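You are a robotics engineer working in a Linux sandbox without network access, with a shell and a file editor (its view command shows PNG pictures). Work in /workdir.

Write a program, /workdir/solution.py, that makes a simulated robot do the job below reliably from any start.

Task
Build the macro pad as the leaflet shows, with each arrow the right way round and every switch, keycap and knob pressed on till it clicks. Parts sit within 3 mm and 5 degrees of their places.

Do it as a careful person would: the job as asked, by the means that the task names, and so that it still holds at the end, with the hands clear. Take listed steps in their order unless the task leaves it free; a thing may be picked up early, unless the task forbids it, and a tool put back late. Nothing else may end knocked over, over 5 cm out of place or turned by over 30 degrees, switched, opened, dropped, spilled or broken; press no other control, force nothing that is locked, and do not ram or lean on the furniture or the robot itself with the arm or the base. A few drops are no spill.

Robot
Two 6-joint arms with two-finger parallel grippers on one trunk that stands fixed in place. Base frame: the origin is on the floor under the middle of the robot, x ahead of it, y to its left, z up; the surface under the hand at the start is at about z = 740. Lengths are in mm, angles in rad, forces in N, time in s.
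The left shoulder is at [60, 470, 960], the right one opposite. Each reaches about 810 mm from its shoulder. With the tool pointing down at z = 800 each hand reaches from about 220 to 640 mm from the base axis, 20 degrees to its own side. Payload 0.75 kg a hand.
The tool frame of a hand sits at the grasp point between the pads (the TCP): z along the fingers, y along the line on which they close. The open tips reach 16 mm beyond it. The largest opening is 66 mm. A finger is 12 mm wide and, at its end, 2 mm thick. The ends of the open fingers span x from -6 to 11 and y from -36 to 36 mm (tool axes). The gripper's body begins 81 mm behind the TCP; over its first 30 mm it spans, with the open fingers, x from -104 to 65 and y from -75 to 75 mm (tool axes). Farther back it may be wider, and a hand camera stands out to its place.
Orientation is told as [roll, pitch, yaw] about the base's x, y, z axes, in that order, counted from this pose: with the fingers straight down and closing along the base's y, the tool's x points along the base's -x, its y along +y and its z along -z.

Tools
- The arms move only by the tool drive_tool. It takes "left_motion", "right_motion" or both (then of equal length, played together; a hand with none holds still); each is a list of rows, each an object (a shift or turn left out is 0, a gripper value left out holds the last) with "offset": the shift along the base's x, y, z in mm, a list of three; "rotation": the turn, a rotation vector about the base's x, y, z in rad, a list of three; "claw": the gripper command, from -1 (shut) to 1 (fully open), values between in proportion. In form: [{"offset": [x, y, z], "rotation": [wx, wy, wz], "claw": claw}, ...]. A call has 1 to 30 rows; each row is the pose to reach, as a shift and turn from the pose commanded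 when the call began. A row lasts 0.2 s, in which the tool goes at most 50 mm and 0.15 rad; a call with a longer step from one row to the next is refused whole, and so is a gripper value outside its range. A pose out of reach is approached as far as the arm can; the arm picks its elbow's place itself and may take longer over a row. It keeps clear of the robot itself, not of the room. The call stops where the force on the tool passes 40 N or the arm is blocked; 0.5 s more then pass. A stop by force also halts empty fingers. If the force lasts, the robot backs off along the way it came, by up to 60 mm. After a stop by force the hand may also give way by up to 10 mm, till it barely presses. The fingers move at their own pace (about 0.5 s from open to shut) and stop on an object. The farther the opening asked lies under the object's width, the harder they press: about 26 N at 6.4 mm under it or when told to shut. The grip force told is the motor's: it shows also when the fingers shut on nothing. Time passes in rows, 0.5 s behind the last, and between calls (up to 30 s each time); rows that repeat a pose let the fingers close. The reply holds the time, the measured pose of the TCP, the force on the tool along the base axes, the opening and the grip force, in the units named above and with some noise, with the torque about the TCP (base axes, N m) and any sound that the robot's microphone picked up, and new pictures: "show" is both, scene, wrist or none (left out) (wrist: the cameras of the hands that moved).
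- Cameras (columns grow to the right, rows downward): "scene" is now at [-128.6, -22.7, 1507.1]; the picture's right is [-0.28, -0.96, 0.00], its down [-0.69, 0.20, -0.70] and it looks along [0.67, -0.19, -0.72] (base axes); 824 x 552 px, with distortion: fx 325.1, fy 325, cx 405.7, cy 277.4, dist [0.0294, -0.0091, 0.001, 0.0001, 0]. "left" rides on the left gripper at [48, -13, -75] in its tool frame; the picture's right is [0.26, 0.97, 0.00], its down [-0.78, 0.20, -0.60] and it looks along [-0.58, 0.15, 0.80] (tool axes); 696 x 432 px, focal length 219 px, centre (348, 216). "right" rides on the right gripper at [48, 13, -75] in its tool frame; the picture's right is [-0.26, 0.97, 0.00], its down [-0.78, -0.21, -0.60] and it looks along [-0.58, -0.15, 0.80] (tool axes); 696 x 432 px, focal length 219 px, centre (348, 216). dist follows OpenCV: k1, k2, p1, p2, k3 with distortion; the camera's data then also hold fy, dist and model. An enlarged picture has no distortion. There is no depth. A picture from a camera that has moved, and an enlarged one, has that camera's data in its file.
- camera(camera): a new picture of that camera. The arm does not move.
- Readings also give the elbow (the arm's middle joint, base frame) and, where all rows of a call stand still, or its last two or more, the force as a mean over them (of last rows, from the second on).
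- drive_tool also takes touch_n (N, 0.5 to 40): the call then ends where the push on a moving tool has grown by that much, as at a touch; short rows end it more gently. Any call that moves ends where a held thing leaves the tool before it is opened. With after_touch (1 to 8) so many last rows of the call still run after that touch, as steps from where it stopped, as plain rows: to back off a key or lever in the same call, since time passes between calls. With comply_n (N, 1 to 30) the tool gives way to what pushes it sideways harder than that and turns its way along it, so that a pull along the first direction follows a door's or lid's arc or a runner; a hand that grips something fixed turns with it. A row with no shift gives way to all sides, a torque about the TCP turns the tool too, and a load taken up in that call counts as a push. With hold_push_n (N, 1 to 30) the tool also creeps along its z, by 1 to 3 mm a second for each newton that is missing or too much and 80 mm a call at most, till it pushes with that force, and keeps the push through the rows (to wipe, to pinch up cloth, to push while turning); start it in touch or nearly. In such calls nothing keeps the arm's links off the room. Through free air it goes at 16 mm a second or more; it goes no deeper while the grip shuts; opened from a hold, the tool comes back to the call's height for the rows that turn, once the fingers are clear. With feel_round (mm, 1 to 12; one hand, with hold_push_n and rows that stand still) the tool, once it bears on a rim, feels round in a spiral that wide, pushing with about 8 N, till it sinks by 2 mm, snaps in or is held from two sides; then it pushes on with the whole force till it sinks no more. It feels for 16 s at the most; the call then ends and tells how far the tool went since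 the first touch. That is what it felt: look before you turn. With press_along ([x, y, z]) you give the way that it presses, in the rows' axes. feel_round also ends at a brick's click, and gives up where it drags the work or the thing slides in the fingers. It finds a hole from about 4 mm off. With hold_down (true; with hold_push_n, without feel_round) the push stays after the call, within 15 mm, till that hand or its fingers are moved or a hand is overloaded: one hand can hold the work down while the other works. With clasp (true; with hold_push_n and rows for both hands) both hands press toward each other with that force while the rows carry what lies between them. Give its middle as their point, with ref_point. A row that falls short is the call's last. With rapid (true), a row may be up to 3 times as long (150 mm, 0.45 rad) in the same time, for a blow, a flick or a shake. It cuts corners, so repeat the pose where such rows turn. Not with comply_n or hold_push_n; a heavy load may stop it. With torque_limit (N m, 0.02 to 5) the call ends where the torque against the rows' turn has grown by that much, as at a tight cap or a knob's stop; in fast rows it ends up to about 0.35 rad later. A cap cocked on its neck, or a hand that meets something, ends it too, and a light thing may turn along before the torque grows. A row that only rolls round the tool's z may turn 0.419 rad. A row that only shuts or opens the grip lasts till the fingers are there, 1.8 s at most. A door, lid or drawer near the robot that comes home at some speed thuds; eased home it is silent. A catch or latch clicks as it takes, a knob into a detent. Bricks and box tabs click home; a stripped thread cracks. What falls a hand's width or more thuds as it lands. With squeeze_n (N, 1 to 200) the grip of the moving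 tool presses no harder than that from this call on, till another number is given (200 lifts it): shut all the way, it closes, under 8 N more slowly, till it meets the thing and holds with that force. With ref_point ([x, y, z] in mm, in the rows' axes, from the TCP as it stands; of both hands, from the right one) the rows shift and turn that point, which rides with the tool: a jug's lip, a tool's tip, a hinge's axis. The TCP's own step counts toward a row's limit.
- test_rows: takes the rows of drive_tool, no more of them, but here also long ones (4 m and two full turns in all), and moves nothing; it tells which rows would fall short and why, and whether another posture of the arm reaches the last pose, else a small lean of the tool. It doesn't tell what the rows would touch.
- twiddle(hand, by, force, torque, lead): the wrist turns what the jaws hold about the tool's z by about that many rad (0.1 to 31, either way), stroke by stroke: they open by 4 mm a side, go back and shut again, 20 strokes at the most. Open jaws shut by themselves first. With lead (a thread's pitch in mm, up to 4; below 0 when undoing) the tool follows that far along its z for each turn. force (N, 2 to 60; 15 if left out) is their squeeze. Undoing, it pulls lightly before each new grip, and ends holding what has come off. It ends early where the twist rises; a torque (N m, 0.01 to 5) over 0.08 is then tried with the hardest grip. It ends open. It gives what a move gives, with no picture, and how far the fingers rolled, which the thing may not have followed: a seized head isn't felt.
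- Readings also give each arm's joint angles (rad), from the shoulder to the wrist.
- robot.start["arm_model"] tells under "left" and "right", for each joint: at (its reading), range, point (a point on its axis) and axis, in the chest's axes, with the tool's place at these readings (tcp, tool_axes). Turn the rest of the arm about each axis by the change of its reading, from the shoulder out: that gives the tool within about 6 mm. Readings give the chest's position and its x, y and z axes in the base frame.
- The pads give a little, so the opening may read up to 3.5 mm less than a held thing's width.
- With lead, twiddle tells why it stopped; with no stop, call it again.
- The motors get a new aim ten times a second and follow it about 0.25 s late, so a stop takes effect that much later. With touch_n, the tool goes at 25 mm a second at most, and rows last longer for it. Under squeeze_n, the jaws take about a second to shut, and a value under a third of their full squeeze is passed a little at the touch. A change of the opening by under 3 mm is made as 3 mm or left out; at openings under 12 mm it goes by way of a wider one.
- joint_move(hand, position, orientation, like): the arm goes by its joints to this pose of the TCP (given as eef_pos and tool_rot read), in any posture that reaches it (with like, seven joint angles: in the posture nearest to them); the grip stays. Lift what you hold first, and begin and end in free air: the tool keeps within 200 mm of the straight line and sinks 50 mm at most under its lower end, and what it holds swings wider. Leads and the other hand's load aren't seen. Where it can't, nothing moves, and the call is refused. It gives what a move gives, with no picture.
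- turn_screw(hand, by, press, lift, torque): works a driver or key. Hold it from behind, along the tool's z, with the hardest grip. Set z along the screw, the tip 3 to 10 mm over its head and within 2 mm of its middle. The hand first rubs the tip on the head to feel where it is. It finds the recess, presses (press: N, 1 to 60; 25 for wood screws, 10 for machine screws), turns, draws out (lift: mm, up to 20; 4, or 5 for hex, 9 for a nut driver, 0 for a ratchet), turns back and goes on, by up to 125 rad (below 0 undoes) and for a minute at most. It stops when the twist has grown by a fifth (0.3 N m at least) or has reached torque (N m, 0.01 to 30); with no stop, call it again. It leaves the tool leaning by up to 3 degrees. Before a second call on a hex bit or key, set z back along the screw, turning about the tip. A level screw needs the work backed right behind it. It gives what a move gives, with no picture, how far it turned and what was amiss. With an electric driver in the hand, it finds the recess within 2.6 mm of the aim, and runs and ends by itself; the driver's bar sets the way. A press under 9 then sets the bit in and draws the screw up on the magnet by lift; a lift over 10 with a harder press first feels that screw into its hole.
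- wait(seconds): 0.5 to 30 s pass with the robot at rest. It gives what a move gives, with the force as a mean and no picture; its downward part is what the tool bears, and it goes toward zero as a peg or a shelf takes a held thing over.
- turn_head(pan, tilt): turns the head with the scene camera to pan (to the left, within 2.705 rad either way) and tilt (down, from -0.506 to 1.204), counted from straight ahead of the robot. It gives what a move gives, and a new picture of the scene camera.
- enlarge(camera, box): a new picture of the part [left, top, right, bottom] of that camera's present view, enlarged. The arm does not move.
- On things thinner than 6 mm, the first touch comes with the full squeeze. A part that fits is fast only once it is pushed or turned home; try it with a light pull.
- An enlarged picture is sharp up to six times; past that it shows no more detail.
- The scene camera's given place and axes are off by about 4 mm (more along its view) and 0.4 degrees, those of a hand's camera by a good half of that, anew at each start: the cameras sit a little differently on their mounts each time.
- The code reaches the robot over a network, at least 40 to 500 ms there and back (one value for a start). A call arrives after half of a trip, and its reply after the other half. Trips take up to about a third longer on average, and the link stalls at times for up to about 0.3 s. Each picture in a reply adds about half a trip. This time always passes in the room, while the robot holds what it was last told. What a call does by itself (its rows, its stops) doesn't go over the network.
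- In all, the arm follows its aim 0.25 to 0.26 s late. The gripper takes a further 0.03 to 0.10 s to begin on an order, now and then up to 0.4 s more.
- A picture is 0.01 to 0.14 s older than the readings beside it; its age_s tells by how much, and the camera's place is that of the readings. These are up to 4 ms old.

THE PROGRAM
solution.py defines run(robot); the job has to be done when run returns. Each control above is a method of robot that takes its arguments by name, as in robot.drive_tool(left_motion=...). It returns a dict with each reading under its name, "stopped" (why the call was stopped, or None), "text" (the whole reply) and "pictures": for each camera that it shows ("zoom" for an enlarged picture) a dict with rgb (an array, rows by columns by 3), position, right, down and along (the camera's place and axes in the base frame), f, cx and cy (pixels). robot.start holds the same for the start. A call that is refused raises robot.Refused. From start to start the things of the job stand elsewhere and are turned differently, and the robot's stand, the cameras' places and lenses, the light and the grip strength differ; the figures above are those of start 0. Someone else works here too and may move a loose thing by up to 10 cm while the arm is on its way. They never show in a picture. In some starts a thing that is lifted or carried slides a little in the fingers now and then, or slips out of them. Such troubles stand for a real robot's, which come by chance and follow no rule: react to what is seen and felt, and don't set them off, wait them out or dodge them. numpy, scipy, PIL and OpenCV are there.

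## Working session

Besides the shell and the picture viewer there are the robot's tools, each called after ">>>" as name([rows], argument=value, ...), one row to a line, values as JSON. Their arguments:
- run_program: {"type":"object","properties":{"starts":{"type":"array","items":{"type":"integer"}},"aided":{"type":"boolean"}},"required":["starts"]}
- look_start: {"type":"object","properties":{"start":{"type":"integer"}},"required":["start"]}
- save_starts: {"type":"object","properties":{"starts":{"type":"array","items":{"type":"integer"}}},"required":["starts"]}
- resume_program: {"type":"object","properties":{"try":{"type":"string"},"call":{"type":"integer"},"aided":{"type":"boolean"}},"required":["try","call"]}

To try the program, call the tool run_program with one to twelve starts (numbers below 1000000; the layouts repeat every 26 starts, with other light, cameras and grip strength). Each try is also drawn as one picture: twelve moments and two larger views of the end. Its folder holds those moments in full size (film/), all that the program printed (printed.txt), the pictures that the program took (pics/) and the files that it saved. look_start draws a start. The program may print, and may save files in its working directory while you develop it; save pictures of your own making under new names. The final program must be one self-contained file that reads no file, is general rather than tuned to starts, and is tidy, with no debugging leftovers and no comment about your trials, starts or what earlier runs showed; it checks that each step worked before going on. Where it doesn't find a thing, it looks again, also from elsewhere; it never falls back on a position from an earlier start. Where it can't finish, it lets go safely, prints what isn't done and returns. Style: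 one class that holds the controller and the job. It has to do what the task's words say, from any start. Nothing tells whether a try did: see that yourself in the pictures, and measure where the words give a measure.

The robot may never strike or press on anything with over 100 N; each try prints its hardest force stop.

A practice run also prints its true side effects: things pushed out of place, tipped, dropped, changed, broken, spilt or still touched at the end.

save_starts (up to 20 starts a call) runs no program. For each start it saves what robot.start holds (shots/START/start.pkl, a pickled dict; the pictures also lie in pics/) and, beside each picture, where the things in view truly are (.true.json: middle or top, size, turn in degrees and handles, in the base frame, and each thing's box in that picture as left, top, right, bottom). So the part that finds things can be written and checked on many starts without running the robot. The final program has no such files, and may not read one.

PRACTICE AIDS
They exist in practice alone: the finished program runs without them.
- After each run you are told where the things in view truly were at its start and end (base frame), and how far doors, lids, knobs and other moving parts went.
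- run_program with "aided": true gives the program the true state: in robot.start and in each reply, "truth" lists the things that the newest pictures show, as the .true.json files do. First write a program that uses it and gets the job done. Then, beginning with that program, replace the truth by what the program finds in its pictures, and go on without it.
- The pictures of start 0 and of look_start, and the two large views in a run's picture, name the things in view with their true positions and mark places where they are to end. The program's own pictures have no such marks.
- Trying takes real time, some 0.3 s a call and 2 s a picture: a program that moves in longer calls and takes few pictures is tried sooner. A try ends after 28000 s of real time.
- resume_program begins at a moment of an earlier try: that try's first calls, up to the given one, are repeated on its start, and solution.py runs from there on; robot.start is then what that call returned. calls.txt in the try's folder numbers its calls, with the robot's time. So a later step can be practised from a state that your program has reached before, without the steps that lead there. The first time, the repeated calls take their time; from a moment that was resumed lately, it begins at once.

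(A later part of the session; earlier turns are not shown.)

>>> run_program(starts=[1040,1041,1042,1043,1044,1045,1046,1047,1048,1049,1050,1051], aided=false)

```text
start 1040: the program ran to its end; ended at 192 s after 113 calls; force stops 0; side effects: none; picture: runs/044_start1040/film.png
truly, at the start (base frame, mm): macro pad case middle [520.0, -60.0, 750.0], turned -145.0 degrees; keypad circuit board middle [389.0, -315.0, 749.0], turned 157.0 degrees; switch plate middle [338.0, -146.0, 756.0], turned -78.0 degrees; key switch middle [338.0, 86.0, 748.0], turned -123.0 degrees; red keycap middle [602.0, -212.0, 746.0], turned -87.0 degrees; key switch middle [377.0, 59.0, 748.0], turned -100.0 degrees; orange keycap middle [559.0, -158.0, 746.0], turned 74.0 degrees; key switch middle [462.0, 75.0, 748.0], turned -88.0 degrees; yellow keycap middle [500.0, -217.0, 746.0], turned 22.0 degrees; key switch middle [405.0, -48.0, 748.0], turned -119.0 degrees; green keycap middle [425.0, -188.0, 746.0], turned -156.0 degrees; key switch middle [509.0, 85.0, 748.0], turned -72.0 degrees; blue keycap middle [451.0, -297.0, 746.0], turned 90.0 degrees; key switch middle [424.0, 68.0, 748.0], turned -70.0 degrees; purple keycap middle [382.0, -262.0, 746.0], turned 100.0 degrees; gold knob middle [563.0, 117.0, 748.0], turned 20.0 degrees
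truly, at the end (base frame, mm): macro pad case middle [504.0, -74.0, 750.0], turned -156.0 degrees; keypad circuit board middle [504.0, -76.0, 761.0], turned -156.0 degrees; switch plate middle [504.0, -76.0, 756.0], turned -156.0 degrees; key switch middle [338.0, 86.0, 748.0], turned -123.0 degrees; red keycap middle [602.0, -212.0, 746.0], turned -87.0 degrees; key switch middle [377.0, 59.0, 748.0], turned -100.0 degrees; orange keycap middle [559.0, -158.0, 746.0], turned 74.0 degrees; key switch middle [462.0, 75.0, 748.0], turned -88.0 degrees; yellow keycap middle [500.0, -217.0, 746.0], turned 22.0 degrees; key switch middle [405.0, -48.0, 748.0], turned -119.0 degrees; green keycap middle [425.0, -188.0, 746.0], turned -156.0 degrees; key switch middle [509.0, 85.0, 748.0], turned -72.0 degrees; blue keycap middle [451.0, -297.0, 746.0], turned 90.0 degrees; key switch middle [424.0, 68.0, 748.0], turned -70.0 degrees; purple keycap middle [382.0, -262.0, 746.0], turned 100.0 degrees; gold knob middle [563.0, 117.0, 748.0], turned 20.0 degrees
Trouble: stopped in row 7 (right hand): the held thing left the tool; the commanded pose is now the measured one
Trouble: the case has slipped out
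Trouble: the case has slipped out
Trouble: the case has slipped out
Trouble: the case has slipped out
Trouble: the case has slipped out
Trouble: the case has slipped out
Trouble: the case has slipped out
Trouble: the case has slipped out
Trouble: the case has slipped out
Trouble: the case has slipped out
Trouble: the case has slipped out
Trouble: the case has slipped out
Trouble: the case has slipped out
Trouble: the case has slipped out
Not built in: switch, switch, switch, switch, switch, switch, orange, blue, red, green, yellow, purple, gold, silver

start 1041: the program ran to its end; ended at 850 s after 417 calls; force stops 0; side effects: none; picture: runs/044_start1041/film.png
truly, at the start (base frame, mm): macro pad case middle [466.0, 1.0, 750.0], turned -103.0 degrees; keypad circuit board middle [450.0, 196.0, 764.0], turned 175.0 degrees; switch plate middle [310.0, -56.0, 756.0], turned -80.0 degrees; key switch middle [398.0, 220.0, 748.0], turned -111.0 degrees; red keycap middle [595.0, -95.0, 746.0], turned -78.0 degrees; key switch middle [398.0, 170.0, 748.0], turned -102.0 degrees; orange keycap middle [439.0, -133.0, 746.0], turned 65.0 degrees; yellow keycap middle [534.0, -134.0, 746.0], turned -127.0 degrees; key switch middle [447.0, 159.0, 748.0], turned -102.0 degrees; green keycap middle [482.0, -155.0, 746.0], turned 82.0 degrees; blue keycap middle [430.0, -197.0, 746.0], turned -130.0 degrees; key switch middle [496.0, 149.0, 748.0], turned -102.0 degrees; purple keycap middle [468.0, -238.0, 746.0], turned 141.0 degrees; gold knob middle [552.0, 71.0, 748.0], turned 70.0 degrees; silver knob middle [555.0, -88.0, 748.0], turned -60.0 degrees; plate rest middle [310.0, -56.0, 747.0], turned -80.0 degrees
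truly, at the end (base frame, mm): macro pad case middle [397.0, -21.0, 750.0], turned -86.0 degrees; keypad circuit board middle [399.0, -21.0, 761.0], turned -86.0 degrees; switch plate middle [400.0, -21.0, 756.0], turned -86.0 degrees; key switch middle [384.0, -1.0, 762.0], turned -86.0 degrees; red keycap middle [410.0, 25.0, 769.0], turned 5.0 degrees; key switch middle [411.0, 0.0, 762.0], turned -87.0 degrees; orange keycap middle [411.0, 0.0, 769.0], turned -86.0 degrees; key switch middle [386.0, -26.0, 762.0], turned 94.0 degrees; yellow keycap middle [413.0, -24.0, 769.0], turned -85.0 degrees; key switch middle [413.0, -24.0, 762.0], turned -87.0 degrees; green keycap middle [383.0, 23.0, 769.0], turned -86.0 degrees; blue keycap middle [384.0, -1.0, 769.0], turned -87.0 degrees; key switch middle [410.0, 25.0, 762.0], turned -177.0 degrees; purple keycap middle [386.0, -26.0, 769.0], turned -86.0 degrees; gold knob middle [416.0, -60.0, 769.0], turned 101.0 degrees; silver knob middle [389.0, -62.0, 769.0], turned -122.0 degrees
Trouble: stopped in row 5 (right hand): the held thing left the tool; the commanded pose is now the measured one
Trouble: stopped in row 5 (right hand): the held thing left the tool; the commanded pose is now the measured one
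The macro pad is built.

start 1042: the program ran to its end; ended at 922 s after 423 calls; force stops 0; side effects: none; picture: runs/044_start1042/film.png
truly, at the start (base frame, mm): macro pad case middle [535.0, 79.0, 750.0], turned -145.0 degrees; keypad circuit board middle [349.0, 139.0, 760.0], turned 133.0 degrees; switch plate middle [299.0, -68.0, 756.0], turned -94.0 degrees; key switch middle [408.0, 239.0, 748.0], turned -100.0 degrees; red keycap middle [568.0, -49.0, 746.0], turned -71.0 degrees; key switch middle [403.0, 147.0, 748.0], turned -104.0 degrees; orange keycap middle [396.0, 18.0, 746.0], turned -6.0 degrees; key switch middle [471.0, 219.0, 748.0], turned -97.0 degrees; yellow keycap middle [423.0, -195.0, 746.0], turned 60.0 degrees; key switch middle [458.0, 187.0, 748.0], turned -83.0 degrees; green keycap middle [479.0, -155.0, 746.0], turned 178.0 degrees; key switch middle [572.0, 242.0, 748.0], turned -61.0 degrees; blue keycap middle [570.0, -101.0, 746.0], turned -7.0 degrees; key switch middle [533.0, 228.0, 748.0], turned -100.0 degrees; purple keycap middle [466.0, -54.0, 746.0], turned -58.0 degrees; gold knob middle [586.0, 199.0, 748.0], turned -165.0 degrees
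truly, at the end (base frame, mm): macro pad case middle [380.0, 7.0, 750.0], turned -67.0 degrees; keypad circuit board middle [383.0, 8.0, 761.0], turned -67.0 degrees; switch plate middle [383.0, 8.0, 756.0], turned -67.0 degrees; key switch middle [362.0, 22.0, 762.0], turned -155.0 degrees; red keycap middle [377.0, 56.0, 769.0], turned -68.0 degrees; key switch middle [352.0, 45.0, 762.0], turned -156.0 degrees; orange keycap middle [387.0, 33.0, 769.0], turned -67.0 degrees; key switch middle [372.0, -1.0, 762.0], turned -157.0 degrees; yellow keycap middle [397.0, 10.0, 769.0], turned -67.0 degrees; key switch middle [377.0, 56.0, 762.0], turned -156.0 degrees; green keycap middle [352.0, 45.0, 769.0], turned -68.0 degrees; key switch middle [387.0, 33.0, 762.0], turned -69.0 degrees; blue keycap middle [362.0, 22.0, 769.0], turned -69.0 degrees; key switch middle [397.0, 10.0, 762.0], turned -157.0 degrees; purple keycap middle [372.0, -1.0, 769.0], turned -67.0 degrees; gold knob middle [410.0, -24.0, 769.0], turned 119.0 degrees
The macro pad is built.

start 1043: the program ran to its end; ended at 1021 s after 482 calls; force stops 0; side effects: none; picture: runs/044_start1043/film.png
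truly, at the start (base frame, mm): macro pad case middle [451.0, -55.0, 750.0], turned 2.0 degrees; keypad circuit board middle [492.0, 64.0, 765.0], turned 92.0 degrees; switch plate middle [327.0, -243.0, 756.0], turned -101.0 degrees; key switch middle [416.0, 123.0, 748.0], turned -60.0 degrees; red keycap middle [416.0, -218.0, 746.0], turned -33.0 degrees; key switch middle [405.0, 42.0, 748.0], turned -57.0 degrees; orange keycap middle [622.0, -237.0, 746.0], turned 37.0 degrees; key switch middle [470.0, 85.0, 748.0], turned -90.0 degrees; yellow keycap middle [570.0, -237.0, 746.0], turned 39.0 degrees; key switch middle [470.0, 35.0, 748.0], turned -90.0 degrees; green keycap middle [557.0, -138.0, 746.0], turned 64.0 degrees; blue keycap middle [495.0, -316.0, 746.0], turned -57.0 degrees; purple keycap middle [406.0, -261.0, 746.0], turned -74.0 degrees; gold knob middle [558.0, 107.0, 748.0], turned 108.0 degrees; silver knob middle [474.0, -191.0, 748.0], turned -56.0 degrees; plate rest middle [327.0, -243.0, 747.0], turned -101.0 degrees
truly, at the end (base frame, mm): macro pad case middle [433.0, -43.0, 750.0], turned -3.0 degrees; keypad circuit board middle [433.0, -40.0, 761.0], turned -3.0 degrees; switch plate middle [433.0, -40.0, 756.0], turned -3.0 degrees; key switch middle [411.0, -53.0, 762.0], turned 177.0 degrees; red keycap middle [387.0, -25.0, 769.0], turned -93.0 degrees; key switch middle [436.0, -54.0, 762.0], turned -92.0 degrees; orange keycap middle [412.0, -26.0, 769.0], turned -3.0 degrees; key switch middle [386.0, -52.0, 762.0], turned 178.0 degrees; yellow keycap middle [437.0, -27.0, 769.0], turned -4.0 degrees; key switch middle [412.0, -26.0, 762.0], turned -92.0 degrees; green keycap middle [386.0, -52.0, 769.0], turned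 -4.0 degrees; key switch middle [437.0, -27.0, 762.0], turned 176.0 degrees; blue keycap middle [411.0, -53.0, 769.0], turned -3.0 degrees; key switch middle [387.0, -25.0, 762.0], turned 178.0 degrees; purple keycap middle [436.0, -54.0, 769.0], turned -4.0 degrees; gold knob middle [473.0, -29.0, 769.0], turned 119.0 degrees
Trouble: the blue is not where it was
Trouble: stopped in row 19 (left hand): the held thing left the tool; the commanded pose is now the measured one
The macro pad is built.

start 1044: the program ran to its end; ended at 953 s after 469 calls; force stops 0; side effects: none; picture: runs/044_start1044/film.png
truly, at the start (base frame, mm): macro pad case middle [519.0, 32.0, 750.0], turned -119.0 degrees; keypad circuit board middle [322.0, 157.0, 760.0], turned 77.0 degrees; switch plate middle [302.0, -92.0, 756.0], turned -101.0 degrees; key switch middle [436.0, 215.0, 748.0], turned -108.0 degrees; red keycap middle [499.0, -164.0, 746.0], turned -112.0 degrees; key switch middle [420.0, 13.0, 748.0], turned -86.0 degrees; orange keycap middle [404.0, -45.0, 746.0], turned 170.0 degrees; key switch middle [420.0, 123.0, 748.0], turned -113.0 degrees; yellow keycap middle [406.0, -171.0, 746.0], turned 9.0 degrees; key switch middle [464.0, 151.0, 748.0], turned -70.0 degrees; green keycap middle [497.0, -102.0, 746.0], turned -89.0 degrees; key switch middle [562.0, 199.0, 748.0], turned -68.0 degrees; blue keycap middle [470.0, -240.0, 746.0], turned -110.0 degrees; key switch middle [424.0, 88.0, 748.0], turned -84.0 degrees; purple keycap middle [377.0, -108.0, 746.0], turned 75.0 degrees; gold knob middle [562.0, 152.0, 748.0], turned -19.0 degrees
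truly, at the end (base frame, mm): macro pad case middle [375.0, 11.0, 750.0], turned -51.0 degrees; keypad circuit board middle [378.0, 12.0, 761.0], turned -51.0 degrees; switch plate middle [378.0, 12.0, 756.0], turned -51.0 degrees; key switch middle [354.0, 20.0, 762.0], turned 130.0 degrees; red keycap middle [359.0, 57.0, 769.0], turned -141.0 degrees; key switch middle [338.0, 40.0, 762.0], turned -49.0 degrees; orange keycap middle [375.0, 37.0, 769.0], turned -52.0 degrees; key switch middle [370.0, 1.0, 762.0], turned -141.0 degrees; yellow keycap middle [391.0, 18.0, 769.0], turned -52.0 degrees; key switch middle [391.0, 18.0, 762.0], turned -52.0 degrees; green keycap middle [338.0, 40.0, 769.0], turned -52.0 degrees; key switch middle [359.0, 57.0, 762.0], turned -50.0 degrees; blue keycap middle [354.0, 20.0, 769.0], turned -52.0 degrees; key switch middle [375.0, 37.0, 762.0], turned -51.0 degrees; purple keycap middle [370.0, 1.0, 769.0], turned -50.0 degrees; gold knob middle [413.0, -10.0, 769.0], turned -85.0 degrees
Trouble: the board is not where it was
The macro pad is built.

start 1045: the program ran to its end; ended at 1327 s after 630 calls; force stops 0; side effects: none; picture: runs/044_start1045/film.png
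truly, at the start (base frame, mm): macro pad case middle [550.0, 64.0, 750.0], turned -84.0 degrees; keypad circuit board middle [336.0, 143.0, 757.0], turned -111.0 degrees; switch plate middle [304.0, -51.0, 756.0], turned -85.0 degrees; key switch middle [420.0, 270.0, 748.0], turned -100.0 degrees; red keycap middle [472.0, 21.0, 746.0], turned 58.0 degrees; key switch middle [442.0, 66.0, 748.0], turned -75.0 degrees; orange keycap middle [574.0, -42.0, 746.0], turned 167.0 degrees; key switch middle [418.0, 232.0, 748.0], turned -86.0 degrees; yellow keycap middle [565.0, -97.0, 746.0], turned -141.0 degrees; key switch middle [553.0, 199.0, 748.0], turned -93.0 degrees; green keycap middle [461.0, -77.0, 746.0], turned 138.0 degrees; key switch middle [469.0, 260.0, 748.0], turned -114.0 degrees; blue keycap middle [460.0, -174.0, 746.0], turned -170.0 degrees; key switch middle [473.0, 172.0, 748.0], turned -61.0 degrees; purple keycap middle [403.0, -80.0, 746.0], turned 129.0 degrees; gold knob middle [591.0, 212.0, 748.0], turned -32.0 degrees
truly, at the end (base frame, mm): macro pad case middle [463.0, 170.0, 750.0], turned -21.0 degrees; keypad circuit board middle [465.0, 173.0, 761.0], turned -21.0 degrees; switch plate middle [465.0, 172.0, 756.0], turned -21.0 degrees; key switch middle [464.0, 159.0, 762.0], turned -21.0 degrees; red keycap middle [427.0, 202.0, 769.0], turned -111.0 degrees; key switch middle [450.0, 193.0, 762.0], turned -111.0 degrees; orange keycap middle [450.0, 193.0, 769.0], turned -21.0 degrees; key switch middle [417.0, 177.0, 762.0], turned -109.0 degrees; yellow keycap middle [474.0, 184.0, 769.0], turned 159.0 degrees; key switch middle [474.0, 184.0, 762.0], turned -112.0 degrees; green keycap middle [417.0, 177.0,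 769.0], turned -22.0 degrees; key switch middle [440.0, 168.0, 762.0], turned -20.0 degrees; blue keycap middle [440.0, 168.0, 769.0], turned -21.0 degrees; key switch middle [427.0, 202.0, 762.0], turned -20.0 degrees; purple keycap middle [464.0, 159.0, 769.0], turned -21.0 degrees; gold knob middle [507.0, 171.0, 769.0], turned -127.0 degrees
Trouble: the silver is not where it was
Trouble: the silver is not where it was
Trouble: the silver is not where it was
Trouble: the silver is not where it was
Trouble: the silver is not where it was
Trouble: the silver is not where it was
Trouble: the silver is not where it was
The macro pad is built.

start 1046: the program ran to its end; ended at 889 s after 397 calls; force stops 0; side effects: none; picture: runs/044_start1046/film.png
truly, at the start (base frame, mm): macro pad case middle [474.0, 110.0, 750.0], turned 139.0 degrees; keypad circuit board middle [333.0, 302.0, 761.0], turned -162.0 degrees; switch plate middle [337.0, -58.0, 756.0], turned -90.0 degrees; red keycap middle [528.0, -36.0, 746.0], turned 158.0 degrees; key switch middle [392.0, 219.0, 748.0], turned -61.0 degrees; orange keycap middle [472.0, -25.0, 746.0], turned -103.0 degrees; key switch middle [401.0, 329.0, 748.0], turned -61.0 degrees; yellow keycap middle [586.0, -42.0, 746.0], turned -135.0 degrees; key switch middle [467.0, 213.0, 748.0], turned -108.0 degrees; green keycap middle [342.0, 34.0, 746.0], turned -69.0 degrees; key switch middle [585.0, 195.0, 748.0], turned -109.0 degrees; blue keycap middle [472.0, -64.0, 746.0], turned 86.0 degrees; key switch middle [584.0, 156.0, 748.0], turned -82.0 degrees; purple keycap middle [419.0, -103.0, 746.0], turned -77.0 degrees; gold knob middle [474.0, 306.0, 748.0], turned 146.0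 degrees; silver knob middle [655.0, -104.0, 748.0], turned -54.0 degrees
truly, at the end (base frame, mm): macro pad case middle [343.0, 45.0, 750.0], turned 7.0 degrees; keypad circuit board middle [344.0, 48.0, 761.0], turned 7.0 degrees; switch plate middle [343.0, 48.0, 756.0], turned 7.0 degrees; key switch middle [296.0, 56.0, 762.0], turned -82.0 degrees; red keycap middle [296.0, 56.0, 769.0], turned 96.0 degrees; key switch middle [346.0, 62.0, 762.0], turned -84.0 degrees; orange keycap middle [321.0, 59.0, 769.0], turned 6.0 degrees; key switch middle [324.0, 32.0, 762.0], turned -173.0 degrees; yellow keycap middle [346.0, 62.0, 769.0], turned -175.0 degrees; key switch middle [349.0, 35.0, 762.0], turned -173.0 degrees; green keycap middle [299.0, 29.0, 769.0], turned 7.0 degrees; key switch middle [299.0, 29.0, 762.0], turned -81.0 degrees; blue keycap middle [324.0, 32.0, 769.0], turned 6.0 degrees; key switch middle [321.0, 59.0, 762.0], turned 97.0 degrees; purple keycap middle [349.0, 35.0, 769.0], turned 6.0 degrees; gold knob middle [382.0, 66.0, 769.0], turned 175.0 degrees
The macro pad is built.

start 1047: the program ran to its end; ended at 951 s after 457 calls; force stops 0; side effects: none; picture: runs/044_start1047/film.png
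truly, at the start (base frame, mm): macro pad case middle [470.0, 109.0, 750.0], turned 169.0 degrees; keypad circuit board middle [338.0, 306.0, 749.0], turned 147.0 degrees; switch plate middle [328.0, 59.0, 756.0], turned -87.0 degrees; key switch middle [462.0, 189.0, 748.0], turned -84.0 degrees; red keycap middle [521.0, -12.0, 746.0], turned -81.0 degrees; key switch middle [382.0, 211.0, 748.0], turned -127.0 degrees; orange keycap middle [471.0, -14.0, 746.0], turned -30.0 degrees; key switch middle [439.0, 283.0, 748.0], turned -110.0 degrees; yellow keycap middle [415.0, -25.0, 746.0], turned -67.0 degrees; key switch middle [579.0, 239.0, 748.0], turned -78.0 degrees; green keycap middle [459.0, 28.0, 746.0], turned 129.0 degrees; key switch middle [488.0, 275.0, 748.0], turned -121.0 degrees; blue keycap middle [512.0, -97.0, 746.0], turned -91.0 degrees; key switch middle [478.0, 237.0, 748.0], turned -80.0 degrees; purple keycap middle [366.0, -108.0, 746.0], turned 160.0 degrees; gold knob middle [567.0, 296.0, 748.0], turned -112.0 degrees
truly, at the end (base frame, mm): macro pad case middle [443.0, 134.0, 750.0], turned -161.0 degrees; keypad circuit board middle [445.0, 132.0, 761.0], turned -161.0 degrees; switch plate middle [444.0, 132.0, 756.0], turned -161.0 degrees; key switch middle [469.0, 126.0, 762.0], turned -72.0 degrees; red keycap middle [492.0, 134.0, 769.0], turned 20.0 degrees; key switch middle [460.0, 151.0, 762.0], turned -162.0 degrees; orange keycap middle [469.0, 126.0, 769.0], turned -161.0 degrees; key switch middle [436.0, 143.0, 762.0], turned -161.0 degrees; yellow keycap middle [445.0, 117.0, 769.0], turned 20.0 degrees; key switch middle [445.0, 117.0, 762.0], turned -161.0 degrees; green keycap middle [484.0, 159.0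, 769.0], turned -160.0 degrees; key switch middle [484.0, 159.0, 762.0], turned -162.0 degrees; blue keycap middle [460.0, 151.0, 769.0], turned -161.0 degrees; key switch middle [492.0, 134.0, 762.0], turned -163.0 degrees; purple keycap middle [436.0, 143.0, 769.0], turned -160.0 degrees; gold knob middle [411.0, 106.0, 769.0], turned -115.0 degrees
Trouble: the board is not where it was
The macro pad is built.

start 1048: the program ran to its end; ended at 946 s after 467 calls; force stops 0; side effects: none; picture: runs/044_start1048/film.png
truly, at the start (base frame, mm): macro pad case middle [509.0, 13.0, 750.0], turned -56.0 degrees; keypad circuit board middle [336.0, 199.0, 760.0], turned 179.0 degrees; switch plate middle [318.0, -128.0, 756.0], turned -112.0 degrees; key switch middle [321.0, 185.0, 748.0], turned -49.0 degrees; red keycap middle [623.0, -69.0, 746.0], turned 158.0 degrees; key switch middle [367.0, 14.0, 748.0], turned -67.0 degrees; orange keycap middle [456.0, -107.0, 746.0], turned 65.0 degrees; key switch middle [394.0, 55.0, 748.0], turned -68.0 degrees; yellow keycap middle [468.0, -159.0, 746.0], turned -23.0 degrees; key switch middle [445.0, 137.0, 748.0], turned -58.0 degrees; green keycap middle [418.0, -151.0, 746.0], turned -120.0 degrees; key switch middle [428.0, 180.0, 748.0], turned -57.0 degrees; blue keycap middle [525.0, -96.0, 746.0], turned 48.0 degrees; key switch middle [610.0, 25.0, 748.0], turned -58.0 degrees; purple keycap middle [412.0, -245.0, 746.0], turned 139.0 degrees; gold knob middle [600.0, 147.0, 748.0], turned 149.0 degrees
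truly, at the end (base frame, mm): macro pad case middle [418.0, 10.0, 750.0], turned 32.0 degrees; keypad circuit board middle [418.0, 12.0, 761.0], turned 32.0 degrees; switch plate middle [418.0, 12.0, 756.0], turned 32.0 degrees; red keycap middle [371.0, -1.0, 769.0], turned -147.0 degrees; key switch middle [414.0, 26.0, 762.0], turned -58.0 degrees; orange keycap middle [393.0, 12.0, 769.0], turned 31.0 degrees; key switch middle [407.0, -11.0, 762.0], turned -147.0 degrees; yellow keycap middle [414.0, 26.0, 769.0], turned -59.0 degrees; key switch middle [393.0, 12.0, 762.0], turned -58.0 degrees; green keycap middle [386.0, -24.0, 769.0], turned 32.0 degrees; key switch middle [386.0, -24.0, 762.0], turned -146.0 degrees; blue keycap middle [407.0, -11.0, 769.0], turned 32.0 degrees; key switch middle [371.0, -1.0, 762.0], turned -147.0 degrees; purple keycap middle [428.0, 3.0, 769.0], turned 31.0 degrees; gold knob middle [444.0, 45.0, 769.0], turned 129.0 degrees; silver knob middle [459.0, 22.0, 769.0], turned -167.0 degrees
Trouble: the gold does not find its seat
The macro pad is built.

start 1049: the program ran to its end; ended at 832 s after 407 calls; force stops 0; side effects: none; picture: runs/044_start1049/film.png
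truly, at the start (base frame, mm): macro pad case middle [521.0, -11.0, 750.0], turned 76.0 degrees; keypad circuit board middle [366.0, 130.0, 762.0], turned -26.0 degrees; switch plate middle [330.0, -85.0, 756.0], turned -90.0 degrees; red keycap middle [418.0, -52.0, 746.0], turned -71.0 degrees; key switch middle [378.0, 92.0, 748.0], turned -93.0 degrees; orange keycap middle [477.0, -134.0, 746.0], turned -162.0 degrees; key switch middle [430.0, 142.0, 748.0], turned -92.0 degrees; yellow keycap middle [476.0, -222.0, 746.0], turned 152.0 degrees; key switch middle [428.0, 92.0, 748.0], turned -92.0 degrees; green keycap middle [384.0, 34.0, 746.0], turned 142.0 degrees; key switch middle [596.0, 184.0, 748.0], turned -97.0 degrees; blue keycap middle [523.0, -164.0, 746.0], turned -73.0 degrees; key switch middle [541.0, 151.0, 748.0], turned -55.0 degrees; purple keycap middle [322.0, -200.0, 746.0], turned -121.0 degrees; gold knob middle [586.0, 107.0, 748.0], turned 170.0 degrees; silver knob middle [626.0, -147.0, 748.0], turned -97.0 degrees
truly, at the end (base frame, mm): macro pad case middle [427.0, -16.0, 750.0], turned -41.0 degrees; keypad circuit board middle [429.0, -14.0, 761.0], turned -41.0 degrees; switch plate middle [429.0, -14.0, 756.0], turned -41.0 degrees; key switch middle [405.0, -10.0, 762.0], turned -41.0 degrees; red keycap middle [404.0, 27.0, 769.0], turned -43.0 degrees; key switch middle [404.0, 27.0, 762.0], turned -40.0 degrees; orange keycap middle [422.0, 10.0, 769.0], turned -42.0 degrees; key switch middle [423.0, -26.0, 762.0], turned -130.0 degrees; yellow keycap middle [441.0, -6.0, 769.0], turned -132.0 degrees; key switch middle [386.0, 7.0, 762.0], turned -130.0 degrees; green keycap middle [386.0, 7.0, 769.0],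 turned -41.0 degrees; key switch middle [441.0, -6.0, 762.0], turned -131.0 degrees; blue keycap middle [405.0, -10.0, 769.0], turned -42.0 degrees; key switch middle [422.0, 10.0, 762.0], turned -40.0 degrees; purple keycap middle [423.0, -26.0, 769.0], turned -42.0 degrees; gold knob middle [468.0, -30.0, 769.0], turned 127.0 degrees
The macro pad is built.

start 1050: the program ran to its end; ended at 740 s after 364 calls; force stops 0; side effects: none; picture: runs/044_start1050/film.png
truly, at the start (base frame, mm): macro pad case middle [460.0, 56.0, 750.0], turned -85.0 degrees; keypad circuit board middle [586.0, 59.0, 749.0], turned -104.0 degrees; switch plate middle [297.0, -69.0, 756.0], turned -96.0 degrees; key switch middle [410.0, 241.0, 748.0], turned -128.0 degrees; red keycap middle [520.0, -106.0, 746.0], turned -96.0 degrees; key switch middle [329.0, 50.0, 748.0], turned -96.0 degrees; orange keycap middle [473.0, -72.0, 746.0], turned 39.0 degrees; key switch middle [412.0, 181.0, 748.0], turned -95.0 degrees; yellow keycap middle [448.0, -179.0, 746.0], turned 1.0 degrees; key switch middle [469.0, 225.0, 748.0], turned -103.0 degrees; green keycap middle [385.0, -82.0, 746.0], turned -8.0 degrees; key switch middle [539.0, 224.0, 748.0], turned -104.0 degrees; blue keycap middle [510.0, -150.0, 746.0], turned -47.0 degrees; key switch middle [545.0, 173.0, 748.0], turned -87.0 degrees; purple keycap middle [458.0, -130.0, 746.0], turned -94.0 degrees; gold knob middle [593.0, 190.0, 748.0], turned 55.0 degrees
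truly, at the end (base frame, mm): macro pad case middle [401.0, -1.0, 750.0], turned 17.0 degrees; keypad circuit board middle [401.0, 1.0, 761.0], turned 17.0 degrees; switch plate middle [401.0, 1.0, 756.0], turned 17.0 degrees; key switch middle [385.0, -18.0, 762.0], turned 107.0 degrees; red keycap middle [353.0, 1.0, 769.0], turned -74.0 degrees; key switch middle [353.0, 1.0, 762.0], turned -72.0 degrees; orange keycap middle [377.0, 8.0, 769.0], turned 16.0 degrees; key switch middle [408.0, -10.0, 762.0], turned -73.0 degrees; yellow keycap middle [401.0, 15.0, 769.0], turned -73.0 degrees; key switch middle [401.0, 15.0, 762.0], turned -163.0 degrees; green keycap middle [361.0, -25.0, 769.0], turned 16.0 degrees; key switch middle [377.0, 8.0, 762.0], turned -163.0 degrees; blue keycap middle [385.0, -18.0, 769.0], turned 16.0 degrees; key switch middle [361.0, -25.0, 762.0], turned -162.0 degrees; purple keycap middle [408.0, -10.0, 769.0], turned 17.0 degrees; gold knob middle [435.0, 26.0, 769.0], turned -19.0 degrees
The macro pad is built.

start 1051: the program ran to its end; ended at 1121 s after 465 calls; force stops 0; side effects: none; picture: runs/044_start1051/film.png
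truly, at the start (base frame, mm): macro pad case middle [507.0, 66.0, 750.0], turned 62.0 degrees; keypad circuit board middle [350.0, 201.0, 764.0], turned 8.0 degrees; switch plate middle [333.0, -49.0, 756.0], turned -73.0 degrees; key switch middle [406.0, 241.0, 748.0], turned -100.0 degrees; red keycap middle [578.0, -55.0, 746.0], turned 49.0 degrees; orange keycap middle [413.0, 5.0, 746.0], turned 155.0 degrees; key switch middle [567.0, 233.0, 748.0], turned -127.0 degrees; yellow keycap middle [620.0, -40.0, 746.0], turned -83.0 degrees; key switch middle [398.0, 131.0, 748.0], turned -85.0 degrees; green keycap middle [332.0, 56.0, 746.0], turned -123.0 degrees; key switch middle [480.0, 232.0, 748.0], turned -114.0 degrees; blue keycap middle [443.0, -41.0, 746.0], turned -61.0 degrees; key switch middle [469.0, 281.0, 748.0], turned -72.0 degrees; purple keycap middle [428.0, -141.0, 746.0], turned -64.0 degrees; gold knob middle [625.0, 136.0, 748.0], turned 77.0 degrees; silver knob middle [569.0, -120.0, 748.0], turned -111.0 degrees
truly, at the end (base frame, mm): macro pad case middle [495.0, 162.0, 750.0], turned 14.0 degrees; keypad circuit board middle [495.0, 165.0, 761.0], turned 13.0 degrees; switch plate middle [495.0, 164.0, 756.0], turned 13.0 degrees; key switch middle [453.0, 141.0, 762.0], turned -166.0 degrees; red keycap middle [447.0, 167.0, 769.0], turned 103.0 degrees; orange keycap middle [471.0, 173.0, 769.0], turned 13.0 degrees; key switch middle [496.0, 179.0, 762.0], turned -167.0 degrees; yellow keycap middle [496.0, 179.0, 769.0], turned 14.0 degrees; key switch middle [471.0, 173.0, 762.0], turned -76.0 degrees; green keycap middle [453.0, 141.0, 769.0], turned 12.0 degrees; key switch middle [502.0, 152.0, 762.0], turned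 -166.0 degrees; blue keycap middle [478.0, 147.0, 769.0], turned 14.0 degrees; key switch middle [447.0, 167.0, 762.0], turned -166.0 degrees; purple keycap middle [502.0, 152.0, 769.0], turned 14.0 degrees; gold knob middle [531.0, 187.0, 769.0], turned 143.0 degrees; silver knob middle [537.0, 161.0, 769.0], turned -100.0 degrees
Trouble: the silver is not where it was
The macro pad is built.
```

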